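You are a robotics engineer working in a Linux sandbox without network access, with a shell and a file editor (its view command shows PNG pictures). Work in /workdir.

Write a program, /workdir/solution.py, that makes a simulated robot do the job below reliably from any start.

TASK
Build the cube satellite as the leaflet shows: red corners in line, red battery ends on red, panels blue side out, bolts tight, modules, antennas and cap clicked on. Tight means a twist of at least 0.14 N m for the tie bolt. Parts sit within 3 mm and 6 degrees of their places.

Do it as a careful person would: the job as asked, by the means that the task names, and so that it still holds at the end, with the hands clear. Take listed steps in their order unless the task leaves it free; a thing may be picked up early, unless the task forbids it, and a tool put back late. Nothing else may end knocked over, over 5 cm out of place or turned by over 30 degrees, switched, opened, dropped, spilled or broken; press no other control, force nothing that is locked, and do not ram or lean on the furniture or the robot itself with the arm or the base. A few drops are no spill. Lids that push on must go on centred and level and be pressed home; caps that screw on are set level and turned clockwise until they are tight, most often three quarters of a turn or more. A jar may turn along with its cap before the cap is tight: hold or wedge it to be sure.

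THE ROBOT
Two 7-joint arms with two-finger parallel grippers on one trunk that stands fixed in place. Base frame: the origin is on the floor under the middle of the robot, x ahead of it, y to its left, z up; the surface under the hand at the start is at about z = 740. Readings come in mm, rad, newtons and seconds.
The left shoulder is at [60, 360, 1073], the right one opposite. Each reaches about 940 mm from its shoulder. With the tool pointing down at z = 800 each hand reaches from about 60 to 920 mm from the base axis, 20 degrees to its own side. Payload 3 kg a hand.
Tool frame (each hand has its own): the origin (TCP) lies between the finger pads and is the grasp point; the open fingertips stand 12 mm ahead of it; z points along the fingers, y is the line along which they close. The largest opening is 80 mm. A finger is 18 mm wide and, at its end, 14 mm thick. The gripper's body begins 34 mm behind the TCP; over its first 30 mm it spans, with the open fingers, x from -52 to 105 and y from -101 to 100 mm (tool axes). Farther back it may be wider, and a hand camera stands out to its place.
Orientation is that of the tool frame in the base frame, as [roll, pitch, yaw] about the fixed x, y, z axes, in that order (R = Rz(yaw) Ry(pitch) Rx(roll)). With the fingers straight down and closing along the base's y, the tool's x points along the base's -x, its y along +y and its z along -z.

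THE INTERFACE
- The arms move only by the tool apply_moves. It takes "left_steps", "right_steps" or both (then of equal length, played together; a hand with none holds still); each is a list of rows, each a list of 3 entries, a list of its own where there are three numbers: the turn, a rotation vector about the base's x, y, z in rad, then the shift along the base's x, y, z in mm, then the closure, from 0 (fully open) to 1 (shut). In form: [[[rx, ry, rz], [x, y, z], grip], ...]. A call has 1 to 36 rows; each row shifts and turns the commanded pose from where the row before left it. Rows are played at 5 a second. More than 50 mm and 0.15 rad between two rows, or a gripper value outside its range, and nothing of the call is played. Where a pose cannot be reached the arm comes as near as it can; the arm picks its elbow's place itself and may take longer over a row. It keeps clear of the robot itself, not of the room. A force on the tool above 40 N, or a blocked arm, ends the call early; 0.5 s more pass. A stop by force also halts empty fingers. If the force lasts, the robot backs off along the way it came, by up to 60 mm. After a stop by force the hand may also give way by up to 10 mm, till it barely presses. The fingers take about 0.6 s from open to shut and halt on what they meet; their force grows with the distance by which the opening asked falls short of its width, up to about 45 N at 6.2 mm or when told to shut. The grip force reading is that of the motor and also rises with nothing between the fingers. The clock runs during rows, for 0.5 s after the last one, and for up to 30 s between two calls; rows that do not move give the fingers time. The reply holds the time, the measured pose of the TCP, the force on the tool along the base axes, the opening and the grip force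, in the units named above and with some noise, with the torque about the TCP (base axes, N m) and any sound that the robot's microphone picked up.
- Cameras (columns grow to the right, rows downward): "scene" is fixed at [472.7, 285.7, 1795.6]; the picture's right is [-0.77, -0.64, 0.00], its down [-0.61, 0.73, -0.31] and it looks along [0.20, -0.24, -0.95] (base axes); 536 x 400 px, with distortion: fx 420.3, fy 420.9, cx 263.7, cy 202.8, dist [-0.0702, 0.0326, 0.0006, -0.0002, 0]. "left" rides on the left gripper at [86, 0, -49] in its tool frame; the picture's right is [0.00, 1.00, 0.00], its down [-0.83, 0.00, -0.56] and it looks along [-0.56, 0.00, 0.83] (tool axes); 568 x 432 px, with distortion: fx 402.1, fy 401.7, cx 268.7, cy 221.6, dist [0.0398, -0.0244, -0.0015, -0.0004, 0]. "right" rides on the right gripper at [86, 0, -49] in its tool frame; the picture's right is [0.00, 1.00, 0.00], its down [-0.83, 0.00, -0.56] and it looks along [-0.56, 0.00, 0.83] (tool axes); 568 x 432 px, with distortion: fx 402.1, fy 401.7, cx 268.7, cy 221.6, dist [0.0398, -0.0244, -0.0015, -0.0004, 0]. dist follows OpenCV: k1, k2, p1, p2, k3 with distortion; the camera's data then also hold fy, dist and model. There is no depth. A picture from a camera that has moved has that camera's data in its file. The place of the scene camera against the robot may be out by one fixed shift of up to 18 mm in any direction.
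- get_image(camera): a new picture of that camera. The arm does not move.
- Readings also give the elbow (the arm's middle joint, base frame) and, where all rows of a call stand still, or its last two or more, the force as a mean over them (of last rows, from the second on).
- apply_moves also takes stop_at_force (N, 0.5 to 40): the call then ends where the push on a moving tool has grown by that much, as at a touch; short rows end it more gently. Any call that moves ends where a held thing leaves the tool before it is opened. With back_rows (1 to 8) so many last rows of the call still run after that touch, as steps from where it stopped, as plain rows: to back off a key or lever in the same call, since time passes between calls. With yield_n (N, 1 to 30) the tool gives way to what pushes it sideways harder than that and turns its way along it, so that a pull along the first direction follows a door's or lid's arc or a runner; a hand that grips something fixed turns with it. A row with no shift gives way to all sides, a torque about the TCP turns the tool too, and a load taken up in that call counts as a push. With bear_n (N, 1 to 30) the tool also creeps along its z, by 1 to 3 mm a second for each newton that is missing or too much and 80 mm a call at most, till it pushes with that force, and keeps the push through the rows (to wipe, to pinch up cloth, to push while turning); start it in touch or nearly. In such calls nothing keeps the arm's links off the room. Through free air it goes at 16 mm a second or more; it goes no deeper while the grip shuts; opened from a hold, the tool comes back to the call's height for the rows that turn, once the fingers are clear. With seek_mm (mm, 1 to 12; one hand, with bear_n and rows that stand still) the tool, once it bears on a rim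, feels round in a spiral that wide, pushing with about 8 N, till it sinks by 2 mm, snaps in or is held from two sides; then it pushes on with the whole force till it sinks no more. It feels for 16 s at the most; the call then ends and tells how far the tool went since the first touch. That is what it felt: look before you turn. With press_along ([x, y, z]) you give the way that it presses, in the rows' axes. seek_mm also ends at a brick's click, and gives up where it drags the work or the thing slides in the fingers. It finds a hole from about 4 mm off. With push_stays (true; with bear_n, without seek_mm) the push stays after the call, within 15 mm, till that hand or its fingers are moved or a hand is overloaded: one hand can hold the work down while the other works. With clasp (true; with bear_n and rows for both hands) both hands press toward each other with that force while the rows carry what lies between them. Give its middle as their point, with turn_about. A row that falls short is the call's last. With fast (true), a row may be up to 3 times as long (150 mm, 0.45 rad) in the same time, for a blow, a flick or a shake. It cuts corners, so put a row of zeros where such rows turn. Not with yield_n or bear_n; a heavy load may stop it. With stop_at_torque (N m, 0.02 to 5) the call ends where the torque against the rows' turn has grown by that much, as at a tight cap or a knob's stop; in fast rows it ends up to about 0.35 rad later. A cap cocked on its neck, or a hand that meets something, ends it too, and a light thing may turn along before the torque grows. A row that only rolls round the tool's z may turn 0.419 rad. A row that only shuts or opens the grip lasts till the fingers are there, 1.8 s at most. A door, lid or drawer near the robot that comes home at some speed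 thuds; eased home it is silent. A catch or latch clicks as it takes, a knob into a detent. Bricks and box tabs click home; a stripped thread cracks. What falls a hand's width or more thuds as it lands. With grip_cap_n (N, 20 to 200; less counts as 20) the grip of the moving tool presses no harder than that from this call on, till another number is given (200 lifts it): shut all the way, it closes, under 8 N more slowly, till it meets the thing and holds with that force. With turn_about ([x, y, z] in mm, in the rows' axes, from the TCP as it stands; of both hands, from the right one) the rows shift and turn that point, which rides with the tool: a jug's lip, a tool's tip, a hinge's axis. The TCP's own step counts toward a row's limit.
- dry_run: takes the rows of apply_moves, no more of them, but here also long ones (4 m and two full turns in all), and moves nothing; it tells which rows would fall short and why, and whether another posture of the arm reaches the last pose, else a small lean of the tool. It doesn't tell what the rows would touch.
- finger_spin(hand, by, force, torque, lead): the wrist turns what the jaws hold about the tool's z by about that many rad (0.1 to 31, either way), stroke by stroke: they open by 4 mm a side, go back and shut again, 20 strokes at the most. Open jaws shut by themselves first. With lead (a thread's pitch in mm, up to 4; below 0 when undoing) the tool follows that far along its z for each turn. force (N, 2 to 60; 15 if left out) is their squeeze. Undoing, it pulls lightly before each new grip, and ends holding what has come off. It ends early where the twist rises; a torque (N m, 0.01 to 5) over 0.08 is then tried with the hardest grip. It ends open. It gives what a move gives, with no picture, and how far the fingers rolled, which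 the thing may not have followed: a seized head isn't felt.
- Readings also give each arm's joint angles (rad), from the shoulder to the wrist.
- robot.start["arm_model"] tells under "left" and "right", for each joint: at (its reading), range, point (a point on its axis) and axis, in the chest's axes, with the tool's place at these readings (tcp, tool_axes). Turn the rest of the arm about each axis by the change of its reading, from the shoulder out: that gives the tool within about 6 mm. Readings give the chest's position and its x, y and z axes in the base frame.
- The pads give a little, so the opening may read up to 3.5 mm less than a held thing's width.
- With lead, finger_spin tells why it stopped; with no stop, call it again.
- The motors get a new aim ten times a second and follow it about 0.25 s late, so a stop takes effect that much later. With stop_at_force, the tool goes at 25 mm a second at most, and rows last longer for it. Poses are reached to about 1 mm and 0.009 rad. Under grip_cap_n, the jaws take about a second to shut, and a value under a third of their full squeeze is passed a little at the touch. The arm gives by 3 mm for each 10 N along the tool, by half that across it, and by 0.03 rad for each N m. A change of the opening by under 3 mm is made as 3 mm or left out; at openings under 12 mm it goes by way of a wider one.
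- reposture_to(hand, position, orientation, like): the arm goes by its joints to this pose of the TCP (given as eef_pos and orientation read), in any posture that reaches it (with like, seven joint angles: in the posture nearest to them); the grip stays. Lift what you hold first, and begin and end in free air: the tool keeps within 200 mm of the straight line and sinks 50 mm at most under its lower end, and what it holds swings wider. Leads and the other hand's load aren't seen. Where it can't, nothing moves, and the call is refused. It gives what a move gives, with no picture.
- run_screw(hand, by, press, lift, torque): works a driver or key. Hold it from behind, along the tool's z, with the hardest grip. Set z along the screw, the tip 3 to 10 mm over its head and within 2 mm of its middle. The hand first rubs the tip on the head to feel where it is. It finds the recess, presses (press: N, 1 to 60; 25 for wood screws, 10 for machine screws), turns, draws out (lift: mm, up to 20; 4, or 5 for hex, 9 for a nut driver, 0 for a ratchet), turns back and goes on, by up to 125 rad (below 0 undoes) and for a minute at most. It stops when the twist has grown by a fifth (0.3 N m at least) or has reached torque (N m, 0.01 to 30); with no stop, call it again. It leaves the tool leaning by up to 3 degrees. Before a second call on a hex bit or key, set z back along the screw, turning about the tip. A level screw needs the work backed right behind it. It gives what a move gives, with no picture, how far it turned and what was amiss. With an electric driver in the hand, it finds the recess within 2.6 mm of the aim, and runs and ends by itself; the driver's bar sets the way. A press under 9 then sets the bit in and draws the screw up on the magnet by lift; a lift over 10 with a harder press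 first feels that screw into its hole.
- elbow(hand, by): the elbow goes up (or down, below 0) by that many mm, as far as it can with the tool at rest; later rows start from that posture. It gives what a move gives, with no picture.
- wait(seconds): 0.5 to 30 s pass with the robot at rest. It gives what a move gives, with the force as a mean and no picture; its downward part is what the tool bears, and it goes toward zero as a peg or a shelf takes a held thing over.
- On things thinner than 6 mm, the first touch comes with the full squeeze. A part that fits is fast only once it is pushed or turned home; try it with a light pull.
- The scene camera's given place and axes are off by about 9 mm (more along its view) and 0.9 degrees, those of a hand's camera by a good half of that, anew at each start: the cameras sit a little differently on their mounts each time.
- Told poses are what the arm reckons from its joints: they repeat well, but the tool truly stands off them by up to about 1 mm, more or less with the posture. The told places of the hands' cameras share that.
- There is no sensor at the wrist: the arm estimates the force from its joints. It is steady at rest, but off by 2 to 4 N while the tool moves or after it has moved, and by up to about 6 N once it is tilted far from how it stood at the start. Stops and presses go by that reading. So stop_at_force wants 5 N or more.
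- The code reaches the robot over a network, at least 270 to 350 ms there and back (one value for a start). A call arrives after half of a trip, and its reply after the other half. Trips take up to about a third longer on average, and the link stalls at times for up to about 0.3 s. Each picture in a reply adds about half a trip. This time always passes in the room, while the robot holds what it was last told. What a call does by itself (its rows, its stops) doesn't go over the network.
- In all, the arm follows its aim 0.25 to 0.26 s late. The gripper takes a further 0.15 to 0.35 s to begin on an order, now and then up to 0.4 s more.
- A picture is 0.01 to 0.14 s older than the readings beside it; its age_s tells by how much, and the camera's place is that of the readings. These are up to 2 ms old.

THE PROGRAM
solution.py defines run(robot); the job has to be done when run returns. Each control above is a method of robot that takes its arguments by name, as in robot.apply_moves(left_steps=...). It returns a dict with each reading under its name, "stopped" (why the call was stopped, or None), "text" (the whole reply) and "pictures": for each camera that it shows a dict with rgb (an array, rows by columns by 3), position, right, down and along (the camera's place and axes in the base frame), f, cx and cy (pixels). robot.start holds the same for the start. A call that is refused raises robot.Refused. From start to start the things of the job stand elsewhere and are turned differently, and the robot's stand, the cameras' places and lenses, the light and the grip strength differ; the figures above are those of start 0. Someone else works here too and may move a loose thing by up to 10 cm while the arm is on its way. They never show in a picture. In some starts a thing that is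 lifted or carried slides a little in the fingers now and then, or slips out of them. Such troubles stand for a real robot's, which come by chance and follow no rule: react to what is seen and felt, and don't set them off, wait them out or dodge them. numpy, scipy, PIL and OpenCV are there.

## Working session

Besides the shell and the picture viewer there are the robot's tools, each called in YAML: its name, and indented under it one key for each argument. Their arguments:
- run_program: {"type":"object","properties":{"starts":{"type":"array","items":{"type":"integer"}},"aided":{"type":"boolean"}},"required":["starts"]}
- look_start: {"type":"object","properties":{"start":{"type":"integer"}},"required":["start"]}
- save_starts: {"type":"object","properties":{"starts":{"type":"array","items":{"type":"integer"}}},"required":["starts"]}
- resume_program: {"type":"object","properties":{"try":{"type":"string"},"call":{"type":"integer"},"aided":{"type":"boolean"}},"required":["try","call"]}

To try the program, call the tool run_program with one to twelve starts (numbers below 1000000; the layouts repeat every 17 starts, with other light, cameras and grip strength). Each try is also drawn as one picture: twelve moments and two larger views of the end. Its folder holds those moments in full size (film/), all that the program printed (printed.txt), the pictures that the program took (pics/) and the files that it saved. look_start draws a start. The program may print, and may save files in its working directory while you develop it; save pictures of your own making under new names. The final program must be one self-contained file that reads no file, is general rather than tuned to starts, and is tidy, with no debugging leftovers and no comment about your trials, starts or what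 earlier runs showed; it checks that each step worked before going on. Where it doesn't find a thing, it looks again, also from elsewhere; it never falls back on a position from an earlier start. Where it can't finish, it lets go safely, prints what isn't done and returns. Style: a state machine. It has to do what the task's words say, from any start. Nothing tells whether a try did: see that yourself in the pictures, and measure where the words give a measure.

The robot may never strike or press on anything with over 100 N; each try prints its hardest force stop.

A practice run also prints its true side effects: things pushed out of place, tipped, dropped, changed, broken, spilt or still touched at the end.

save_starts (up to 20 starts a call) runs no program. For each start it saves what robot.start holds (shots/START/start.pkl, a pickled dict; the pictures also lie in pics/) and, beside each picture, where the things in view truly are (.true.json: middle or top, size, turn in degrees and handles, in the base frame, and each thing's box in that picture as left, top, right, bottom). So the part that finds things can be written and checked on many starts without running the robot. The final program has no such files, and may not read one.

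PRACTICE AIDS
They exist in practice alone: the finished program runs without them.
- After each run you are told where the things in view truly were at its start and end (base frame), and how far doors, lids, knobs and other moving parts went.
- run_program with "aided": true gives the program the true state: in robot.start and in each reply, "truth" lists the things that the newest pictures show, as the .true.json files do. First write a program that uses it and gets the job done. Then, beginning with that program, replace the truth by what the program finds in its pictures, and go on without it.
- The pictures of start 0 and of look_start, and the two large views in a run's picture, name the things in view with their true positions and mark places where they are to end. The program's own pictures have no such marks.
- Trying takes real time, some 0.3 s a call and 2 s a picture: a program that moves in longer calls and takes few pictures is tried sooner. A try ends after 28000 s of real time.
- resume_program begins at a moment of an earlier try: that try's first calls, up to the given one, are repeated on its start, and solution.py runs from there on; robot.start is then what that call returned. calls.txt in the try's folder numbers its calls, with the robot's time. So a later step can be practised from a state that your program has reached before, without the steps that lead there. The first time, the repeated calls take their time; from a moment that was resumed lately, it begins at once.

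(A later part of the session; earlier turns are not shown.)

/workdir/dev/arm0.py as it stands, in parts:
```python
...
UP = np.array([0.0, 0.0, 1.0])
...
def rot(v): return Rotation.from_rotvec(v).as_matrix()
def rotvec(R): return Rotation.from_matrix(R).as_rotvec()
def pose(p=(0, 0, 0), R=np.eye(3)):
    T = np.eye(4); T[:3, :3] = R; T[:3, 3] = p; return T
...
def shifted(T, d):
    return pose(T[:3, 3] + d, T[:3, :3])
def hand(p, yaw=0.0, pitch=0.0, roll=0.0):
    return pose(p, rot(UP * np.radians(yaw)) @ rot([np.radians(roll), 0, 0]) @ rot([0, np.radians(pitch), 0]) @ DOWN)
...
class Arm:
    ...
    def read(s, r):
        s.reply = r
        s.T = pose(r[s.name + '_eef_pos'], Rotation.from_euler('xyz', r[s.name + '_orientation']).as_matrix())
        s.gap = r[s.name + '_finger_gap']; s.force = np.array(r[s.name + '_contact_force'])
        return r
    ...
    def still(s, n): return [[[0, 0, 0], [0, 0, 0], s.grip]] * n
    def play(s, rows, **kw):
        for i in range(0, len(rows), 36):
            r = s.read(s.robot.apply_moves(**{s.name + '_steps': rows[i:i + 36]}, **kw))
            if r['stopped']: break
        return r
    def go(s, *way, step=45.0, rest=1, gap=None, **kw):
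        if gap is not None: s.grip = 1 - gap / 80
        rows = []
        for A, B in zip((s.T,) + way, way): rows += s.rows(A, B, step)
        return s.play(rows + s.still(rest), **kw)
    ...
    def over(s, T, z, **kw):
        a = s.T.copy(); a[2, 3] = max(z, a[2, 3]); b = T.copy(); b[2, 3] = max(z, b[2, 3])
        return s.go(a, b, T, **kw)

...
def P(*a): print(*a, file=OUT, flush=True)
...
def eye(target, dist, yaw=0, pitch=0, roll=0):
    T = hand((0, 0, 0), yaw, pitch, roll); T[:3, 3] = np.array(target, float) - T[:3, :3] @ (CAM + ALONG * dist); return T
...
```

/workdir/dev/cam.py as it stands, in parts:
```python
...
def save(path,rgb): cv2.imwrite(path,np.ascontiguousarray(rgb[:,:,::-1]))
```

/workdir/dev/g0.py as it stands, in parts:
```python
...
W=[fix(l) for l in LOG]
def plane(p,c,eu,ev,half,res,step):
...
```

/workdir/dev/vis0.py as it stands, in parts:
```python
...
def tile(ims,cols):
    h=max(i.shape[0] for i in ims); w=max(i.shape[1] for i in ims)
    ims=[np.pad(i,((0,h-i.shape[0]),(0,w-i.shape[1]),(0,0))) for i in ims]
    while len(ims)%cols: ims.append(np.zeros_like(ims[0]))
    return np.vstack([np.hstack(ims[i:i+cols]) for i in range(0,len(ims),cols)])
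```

```bash
cd /workdir && cat > dev/x8.py <<'E'
def run(robot):
    R = Arm(robot, 'right')
    def rep(tag, T0):
        d = R.p - T0[:3, 3]; w = 1000 * rotvec(R.T[:3, :3] @ T0[:3, :3].T)
        P('%-14s' % tag, d, w.round(0), R.force)
    def raw(d, w=(0, 0, 0), n=1, rest=1, **kw):
        R.play([[list(np.array(w) / n), list(np.array(d) / n), 0]] * n + R.still(rest), **kw)
    T = hand((724, 100, 920), 180, 20)
    R.over(T, 950); rep('arrive', T)
    for i in range(2): R.read(robot.wait(seconds=0.5)); rep('wait', T)
    for i in range(3): raw((0, 0, 0)); rep('zero', T)
    for i in range(4): raw((0.3, 0, 0)); rep('x+.3', T)
    for i in range(4): raw((-0.3, 0, 0)); rep('x-.3', T)
    for i in range(3): raw((0, 0.5, 0)); rep('y+.5', T)
    for i in range(3): raw((0, -0.5, 0)); rep('y-.5', T)
    for i in range(3):
        raw((0, 0, -10), n=5, stop_at_force=8); rep('down10', T)
        raw((0, 0, 10)); rep('up10', T)
    for i in range(3): raw((0, 0, 0), (0, 0.003, 0)); rep('ry+3', T)
    for i in range(3): raw((0, 0, 0), (0, -0.003, 0)); rep('ry-3', T)
    for i in range(6): R.go(T); rep('go', T)
    for i in range(4): R.go(T, rest=4); rep('go rest4', T)
    for i in range(3):
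        R.go(shifted(T, (-40, -60, 20))); R.go(T); rep('away+back', T)
E
cat dev/arm0.py dev/x8.py > solution.py
```

```text
(no output)
```

run_program:
  starts: [3]
  aided: true

```text
start 3: the program ran to its end; ended at 65 s after 48 calls; force stops 0; side effects: none; picture: runs/019_start3/film.png
truly, at the start (base frame, mm): yellow battery deck middle [619.0, 250.0, 757.0], turned -80.0 degrees; green computer deck middle [643.0, 448.0, 757.0], turned -103.0 degrees; blue radio deck middle [807.0, 290.0, 757.0], turned -111.0 degrees; top plate middle [801.0, 467.0, 751.0], turned -106.0 degrees; battery cell middle [609.0, -70.0, 755.0], turned -90.0 degrees; battery cell middle [651.0, -69.0, 755.0], turned -92.0 degrees; solar panel middle [820.0, -124.0, 785.0], turned -90.0 degrees; solar panel middle [820.0, -216.0, 785.0], turned -90.0 degrees; solar panel middle [868.0, -124.0, 785.0], turned -90.0 degrees; solar panel middle [870.0, -216.0, 785.0], turned -90.0 degrees; orange plug in module middle [654.0, -171.0, 750.0], turned -62.0 degrees; purple plug in module middle [598.0, -179.0, 750.0], turned -87.0 degrees; tie bolt middle [730.0, -50.0, 800.0], turned -90.0 degrees; tie bolt middle [730.0, -94.0, 800.0], turned -90.0 degrees; tie bolt middle [730.0, -138.0, 800.0], turned -90.0 degrees; tie bolt middle [730.0, -182.0, 800.0], turned -90.0 degrees
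truly, at the end (base frame, mm): yellow battery deck middle [619.0, 250.0, 757.0], turned -80.0 degrees; green computer deck middle [643.0, 448.0, 757.0], turned -103.0 degrees; blue radio deck middle [807.0, 290.0, 757.0], turned -111.0 degrees; top plate middle [801.0, 467.0, 751.0], turned -106.0 degrees; battery cell middle [609.0, -70.0, 755.0], turned -90.0 degrees; battery cell middle [651.0, -69.0, 755.0], turned -92.0 degrees; solar panel middle [820.0, -124.0, 785.0], turned -90.0 degrees; solar panel middle [820.0, -216.0, 785.0], turned -90.0 degrees; solar panel middle [868.0, -124.0, 785.0], turned -90.0 degrees; solar panel middle [870.0, -216.0, 785.0], turned -90.0 degrees; orange plug in module middle [654.0, -171.0, 750.0], turned -62.0 degrees; purple plug in module middle [598.0, -179.0, 750.0], turned -87.0 degrees; tie bolt middle [730.0, -50.0, 800.0], turned -90.0 degrees; tie bolt middle [730.0, -94.0, 800.0], turned -90.0 degrees; tie bolt middle [730.0, -138.0, 800.0], turned -90.0 degrees; tie bolt middle [730.0, -182.0, 800.0], turned -90.0 degrees
```

```bash
cd /workdir && cat runs/019_start3/out.txt
```

```text
arrive         [ -7.9 -31.6  39.2] [  97.   37. -298.] [-0.4  0.1 -0.1]
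wait           [ -7.8 -32.1  39.4] [  98.   36. -301.] [-0.6  0.6 -0.2]
wait           [ -7.8 -32.1  39.3] [  98.   36. -301.] [-0.7  0.6  0.1]
zero           [ -7.8 -32.1  39.3] [  98.   36. -301.] [-0.5  0.6  0. ]
zero           [ -7.8 -32.1  39.3] [  98.   36. -301.] [-0.6  0.4 -0.2]
zero           [ -7.8 -32.1  39.3] [  98.   36. -301.] [-0.5  0.6  0. ]
x+.3           [ -7.8 -32.1  39.3] [  98.   36. -301.] [-0.7  0.4  0. ]
x+.3           [ -7.8 -32.1  39.3] [  98.   36. -301.] [-0.4  0.5 -0.3]
x+.3           [ -7.  -32.2  39.5] [  98.   36. -301.] [-0.2  0.1  0.2]
x+.3           [ -6.9 -32.3  39.5] [  98.   36. -301.] [-0.4  0.1  0.1]
x-.3           [ -6.9 -32.3  39.5] [  98.   36. -301.] [-0.3  0.3  0. ]
x-.3           [ -7.  -32.3  39.5] [  98.   36. -301.] [-0.4  0.1  0.1]
x-.3           [ -7.8 -32.1  39.6] [  98.   36. -301.] [0.2 0.6 0.6]
x-.3           [ -7.8 -32.1  39.6] [  98.   36. -301.] [0.1 0.7 0.8]
y+.5           [ -7.7 -32.2  39.7] [ 100.   36. -301.] [-0.3  0.1  1.2]
y+.5           [ -7.5 -30.9  39.3] [  98.   36. -301.] [-0.5  0.   1.3]
y+.5           [ -7.9 -30.8  39.8] [  98.   36. -301.] [-0.2 -0.3  1.6]
y-.5           [ -8.  -30.7  39.8] [  98.   36. -301.] [-0.2 -0.1  1.4]
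y-.5           [ -8.5 -31.6  39.8] [  98.   36. -301.] [ 0.8 -0.1  1.9]
y-.5           [ -8.5 -31.6  39.8] [  98.   36. -301.] [ 0.5 -0.2  2.1]
down10         [ -8.3 -31.7  29. ] [  98.   36. -301.] [ 0.5 -0.7  1.6]
up10           [ -8.4 -32.1  39.2] [  98.   36. -301.] [-0.3  0.5  1.3]
down10         [ -8.  -32.2  29.5] [  98.   36. -301.] [-0.7  1.4  2.7]
up10           [ -8.2 -32.2  38.7] [  98.   36. -301.] [ 0.3  0.2 -0.2]
down10         [ -8.2 -32.3  29.9] [  98.   36. -301.] [-0.3  1.2  1.4]
up10           [ -8.5 -32.3  38.9] [  98.   36. -301.] [-1.2  1.3  0.3]
ry+3           [ -8.5 -32.3  39.1] [  98.   36. -301.] [-1.4  1.1  0.5]
ry+3           [ -8.5 -32.3  39. ] [  98.   36. -301.] [-1.3  1.4  0.5]
ry+3           [ -8.5 -32.2  39.1] [ 101.   45. -301.] [-1.   0.4  0. ]
ry-3           [ -8.4 -32.3  39.1] [ 101.   45. -301.] [-1.1  0.3  0.1]
ry-3           [ -8.4 -32.4  39. ] [  99.   36. -300.] [-0.8  1.2 -0.1]
ry-3           [ -8.5 -32.3  39. ] [  99.   36. -300.] [-1.1  1.1  0.2]
go             [ -7.5 -30.4  37.1] [  97.   29. -283.] [-0.8  1.8  1.1]
go             [ -7.6 -30.5  37.2] [  97.   29. -283.] [-0.7  1.9  0.9]
go             [ -7.6 -30.5  37.2] [  98.   29. -282.] [-0.6  1.8  1.1]
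go             [ -7.6 -30.5  37.2] [  97.   29. -283.] [-0.9  1.8  1. ]
go             [ -7.6 -30.5  37.2] [  97.   29. -283.] [-0.9  2.   1. ]
go             [ -7.6 -30.5  37.2] [  97.   29. -283.] [-1.1  1.8  0.9]
go rest4       [ -7.6 -30.5  37.2] [  97.   29. -283.] [-1.   1.8  1. ]
go rest4       [ -7.6 -30.5  37.2] [  98.   29. -282.] [-1.   1.7  0.8]
go rest4       [ -7.6 -30.5  37.2] [  97.   29. -283.] [-0.9  1.6  1.2]
go rest4       [ -7.6 -30.5  37.2] [  97.   29. -283.] [-1.   1.8  0.9]
away+back      [ -9.3 -12.2   3.6] [-5. -2.  4.] [-1.3  2.1  0.7]
away+back      [ -7.6 -10.2   2.6] [ 1.  5. -4.] [0.5 1.  1.2]
away+back      [-6.6 -9.7  2.9] [ 2.  5. -3.] [-0.1 -0.2  0.3]
```

```bash
cd /workdir && cat > dev/x8.py <<'E'
def run(robot):
    R = Arm(robot, 'right'); L = Arm(robot, 'left')
    L.go(hand((450, 500, 1000)))
    rng = np.random.default_rng(0)
    def rep(tag, T0):
        d = R.p - T0[:3, 3]; w = 1000 * rotvec(R.T[:3, :3] @ T0[:3, :3].T)
        P('%-14s' % tag, d, w.round(0), R.force, R.reply['stopped'])
    T = hand((724, 100, 920), 180, 25)
    R.over(T, 950); rep('arrive', T)
    R.read(robot.wait(seconds=0.5)); rep('wait', T)
    aim = None
    for land in (2.5, 4, 8):
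        for i in range(5):
            U = pose(T[:3, 3] + rng.uniform(-15, 15, 3), rot(rng.uniform(-.05, .05, 3)) @ T[:3, :3])
            R.go(shifted(U, UP * 2 * land), shifted(U, UP * land), U); rep('land %g' % land, U)
            if i == 4: R.read(robot.wait(seconds=0.5)); rep('wait', U)
    for i in range(8):
        U = pose(U[:3, 3] + rng.uniform(-.6, .6, 3), rot(rng.uniform(-.004, .004, 3)) @ U[:3, :3])
        R.go(shifted(U, UP * 4), U); rep('hop', U)
    aim = R.T.copy()
    for i in range(8):
        U = pose(U[:3, 3] + rng.uniform(-.6, .6, 3), rot(rng.uniform(-.004, .004, 3)) @ U[:3, :3])
        R.T = aim; R.go(shifted(U, UP * 4), U); aim = U; rep('hop aim', U)
    for i in range(4):
        R.T = aim; V = shifted(U, -UP * 10); R.go(V, step=2.5, stop_at_force=8); rep('down', V)
        R.T = V; R.go(U, step=4); rep('up', U); aim = U
    for i in range(8):
        U = pose(U[:3, 3] + rng.uniform(-.6, .6, 3), rot(rng.uniform(-.004, .004, 3)) @ U[:3, :3])
        R.T = aim; R.go(pose(U[:3, 3] + UP * 4, rot([0, 0, 0.03]) @ U[:3, :3]), U); aim = U; rep('hop turn', U)
E
cat dev/arm0.py dev/x8.py > solution.py
```

```text
(no output)
```

run_program:
  starts: [3]
  aided: true

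```text
start 3: the program ran to its end; ended at 85 s after 53 calls; force stops 0; side effects: none; picture: runs/020_start3/film.png
truly, at the start (base frame, mm): yellow battery deck middle [619.0, 250.0, 757.0], turned -80.0 degrees; green computer deck middle [643.0, 448.0, 757.0], turned -103.0 degrees; blue radio deck middle [807.0, 290.0, 757.0], turned -111.0 degrees; top plate middle [801.0, 467.0, 751.0], turned -106.0 degrees; battery cell middle [609.0, -70.0, 755.0], turned -90.0 degrees; battery cell middle [651.0, -69.0, 755.0], turned -92.0 degrees; solar panel middle [820.0, -124.0, 785.0], turned -90.0 degrees; solar panel middle [820.0, -216.0, 785.0], turned -90.0 degrees; solar panel middle [868.0, -124.0, 785.0], turned -90.0 degrees; solar panel middle [870.0, -216.0, 785.0], turned -90.0 degrees; orange plug in module middle [654.0, -171.0, 750.0], turned -62.0 degrees; purple plug in module middle [598.0, -179.0, 750.0], turned -87.0 degrees; tie bolt middle [730.0, -50.0, 800.0], turned -90.0 degrees; tie bolt middle [730.0, -94.0, 800.0], turned -90.0 degrees; tie bolt middle [730.0, -138.0, 800.0], turned -90.0 degrees; tie bolt middle [730.0, -182.0, 800.0], turned -90.0 degrees
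truly, at the end (base frame, mm): yellow battery deck middle [619.0, 250.0, 757.0], turned -80.0 degrees; green computer deck middle [643.0, 448.0, 757.0], turned -103.0 degrees; blue radio deck middle [807.0, 290.0, 757.0], turned -111.0 degrees; top plate middle [801.0, 467.0, 751.0], turned -106.0 degrees; battery cell middle [609.0, -70.0, 755.0], turned -90.0 degrees; battery cell middle [651.0, -69.0, 755.0], turned -92.0 degrees; solar panel middle [820.0, -124.0, 785.0], turned -90.0 degrees; solar panel middle [820.0, -216.0, 785.0], turned -90.0 degrees; solar panel middle [868.0, -124.0, 785.0], turned -90.0 degrees; solar panel middle [870.0, -216.0, 785.0], turned -90.0 degrees; orange plug in module middle [654.0, -171.0, 750.0], turned -62.0 degrees; purple plug in module middle [598.0, -179.0, 750.0], turned -87.0 degrees; tie bolt middle [730.0, -50.0, 800.0], turned -90.0 degrees; tie bolt middle [730.0, -94.0, 800.0], turned -90.0 degrees; tie bolt middle [730.0, -138.0, 800.0], turned -90.0 degrees; tie bolt middle [730.0, -182.0, 800.0], turned -90.0 degrees
```

```bash
cd /workdir && cat runs/020_start3/out.txt
```

```text
arrive         [-0.9  1.7  0.2] [-3.  2.  2.] [-0.3  0.9  0.5] None
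wait           [-0.7  1.4  0.3] [-3.  2.  0.] [-0.4  1.   0.6] None
land 2.5       [0.29 0.51 0.17] [ 3. -1. -3.] [-1.5  2.1  1.6] None
land 2.5       [-0.4  -0.68 -0.31] [ 0. -2.  1.] [0.3 1.4 2.7] None
land 2.5       [-0.12  0.49  0.41] [-3.  1.  1.] [ 1.4  1.2 -1. ] None
land 2.5       [ 0.61 -0.48 -0.25] [ 6. -0. -1.] [0.6 0.7 0.8] None
land 2.5       [-0.26  0.09  0.18] [ 2. -0.  1.] [0.9 1.1 0.9] None
wait           [-0.36  0.19  0.18] [ 2. -0.  1.] [0.9 1.1 0.8] None
land 4         [ 0.05  0.03 -0.45] [-2. -0.  0.] [-1.7  1.7  1.3] None
land 4         [0.02 0.22 0.58] [2. 3. 0.] [0.1 0.3 0.2] None
land 4         [ 0.07 -0.64 -0.55] [-10.  -2.  -5.] [ 1.3 -0.5  1. ] None
land 4         [-0.22  0.52 -0.21] [ 4. -2.  3.] [0.  1.3 2.4] None
land 4         [ 0.32 -0.21  0.19] [ 4. -1.  3.] [0.4 1.7 3.8] None
wait           [ 0.42 -0.21  0.29] [ 4. -1.  3.] [0.5 1.7 3.9] None
land 8         [-0.44  0.84  0.08] [-6.  2. -2.] [1.1 2.5 1.3] None
land 8         [-0.49 -0.86  0.05] [4. 0. 2.] [-0.5  1.   0.5] None
land 8         [0.69 0.06 0.1 ] [-3.  2. -4.] [-1.9  1.5 -0.3] None
land 8         [-0.17  0.4   0.07] [ 1. -4.  2.] [-1.4  2.4 -0.6] None
land 8         [ 0.06 -0.13 -0.33] [-1.  1. -2.] [ 1.2  1.5 -0.7] None
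wait           [ 0.06 -0.23 -0.33] [-1.  1. -2.] [ 1.3  1.4 -0.6] None
hop            [0.25 0.3  0.25] [-1.  5.  3.] [-0.3  1.2 -0.3] None
hop            [-0.03 -0.46 -0.52] [ 3. -7.  5.] [-1.1  1.2  1.3] None
hop            [-0.19  0.23  0.86] [ 4.  3. -6.] [-1.3  0.9  1.1] None
hop            [ 0.56 -0.05 -0.58] [-3. -2.  3.] [-1.1  0.7  0. ] None
hop            [-0.15 -0.17 -0.09] [ 5.  3. -2.] [-0.3  1.7 -0.4] None
hop            [-0.36  0.52  0.55] [-8.  0.  0.] [-0.3  0.7  0.7] None
hop            [ 0.27 -0.55 -0.  ] [ 2. -3. -2.] [ 1.2  0.  -0.3] None
hop            [-0.4   0.37 -0.45] [ 6.  4. -1.] [-0.7  0.4  1.6] None
hop aim        [-0.15 -0.37  0.19] [-5.  2.  0.] [-1.   1.7  0.9] None
hop aim        [-0.24 -0.66  0.04] [-8.  3. -2.] [-1.9  1.3  1.2] None
hop aim        [ 0.45 -0.1  -0.06] [-11.  -4.   6.] [-0.3  0.4  0.5] None
hop aim        [ 0.31 -0.05  0.01] [-7. -4.  6.] [0.4 1.  0.7] None
hop aim        [ 0.13 -0.42  0.18] [-6. -2.  3.] [ 0.1  0.3 -0.2] None
hop aim        [ 0.37  0.16 -0.14] [-9. -0.  5.] [ 1.9  0.  -0.2] None
hop aim        [ 0.11 -0.01 -0.44] [-4. -5.  5.] [0.2 2.  0.5] None
hop aim        [-0.02 -0.61  0.29] [-6. -6.  7.] [-1.4  2.3 -0.2] None
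down           [ 0.48 -0.41 -0.01] [-6. -6.  7.] [-0.2  1.   0.9] None
up             [ 0.38 -0.51 -0.11] [-6. -6.  7.] [-0.6  1.3 -0.5] None
down           [ 0.38 -0.31 -0.21] [-6. -6.  7.] [-0.5  1.4  1.1] None
up             [ 0.48 -0.51  0.19] [-6. -6.  7.] [-0.7  2.5  1.2] None
down           [ 0.58 -0.51 -0.21] [-6. -6.  7.] [-1.   2.5  2.6] None
up             [ 0.38 -0.51 -0.41] [-6. -6.  7.] [-0.8  2.   2.4] None
down           [ 0.28 -0.31 -0.01] [-6. -6.  7.] [-1.4  1.7  1.3] None
up             [ 0.18 -0.51 -0.21] [-6. -6.  7.] [0.4 1.9 1.2] None
hop turn       [-0.19 -0.5  -0.38] [-6. -6.  5.] [1.1 1.6 2.5] None
hop turn       [-0.02 -0.11 -0.36] [-7. -2.  1.] [1.8 1.1 1.2] None
hop turn       [-0.1  -0.21 -0.24] [-4. -5.  6.] [ 3.  -1.   0.8] None
hop turn       [-0.09 -0.14 -0.1 ] [-10.  -3.   4.] [0.8 1.6 1.8] None
hop turn       [ 0.1  -0.   -0.47] [-4. -4.  6.] [0.  1.5 2.5] None
hop turn       [ 0.55 -0.27 -0.27] [-2.  2.  2.] [ 0.6  1.2 -0.8] None
hop turn       [ 0.26 -0.65 -0.11] [-5. -0.  6.] [0.8 0.7 1.1] None
hop turn       [ 0.15 -0.73 -0.06] [-5.  1.  5.] [ 0.2  1.7 -0.1] None
```

```bash
cd /workdir/dev && python - <<'E'
from g0 import *
import cv2
X,Y,Z=np.eye(3)
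ims=[plane(W[41],(688-8,-165,750),-Y,Z,25,0.11,5),plane(W[41],(688,-165,761),-Y,X,25,0.11,5),
 plane(W[46],(730,-265,783),-Y,Z,50,0.22,10),plane(W[46],(730,-265,744),-Y,X,50,0.22,10),
 plane(W[51],(730,-116,784),-Y,X,100,0.44,20),plane(W[51],(730,-94,830),-Y,Z,40,0.176,10),
 plane(W[56],(820,-124,785),-Y,Z,50,0.22,10),plane(W[56],(845,-170,744),-Y,X,100,0.44,20),
 plane(W[36],(630,-70,755),-Y,X,50,0.22,10),plane(W[36],(630,-70,744),-Y,X,50,0.22,10),
 plane(W[0],(770,100,750),-Y,X,100,0.44,10),plane(W[11],(623,272,742),(np.sin(np.radians(-4.67)),-np.cos(np.radians(-4.67)),0),(np.cos(np.radians(-4.67)),np.sin(np.radians(-4.67)),0),50,0.22,10)]
save('../tmp/m.png',tile(ims,4))
E
```

```text
(no output)
```

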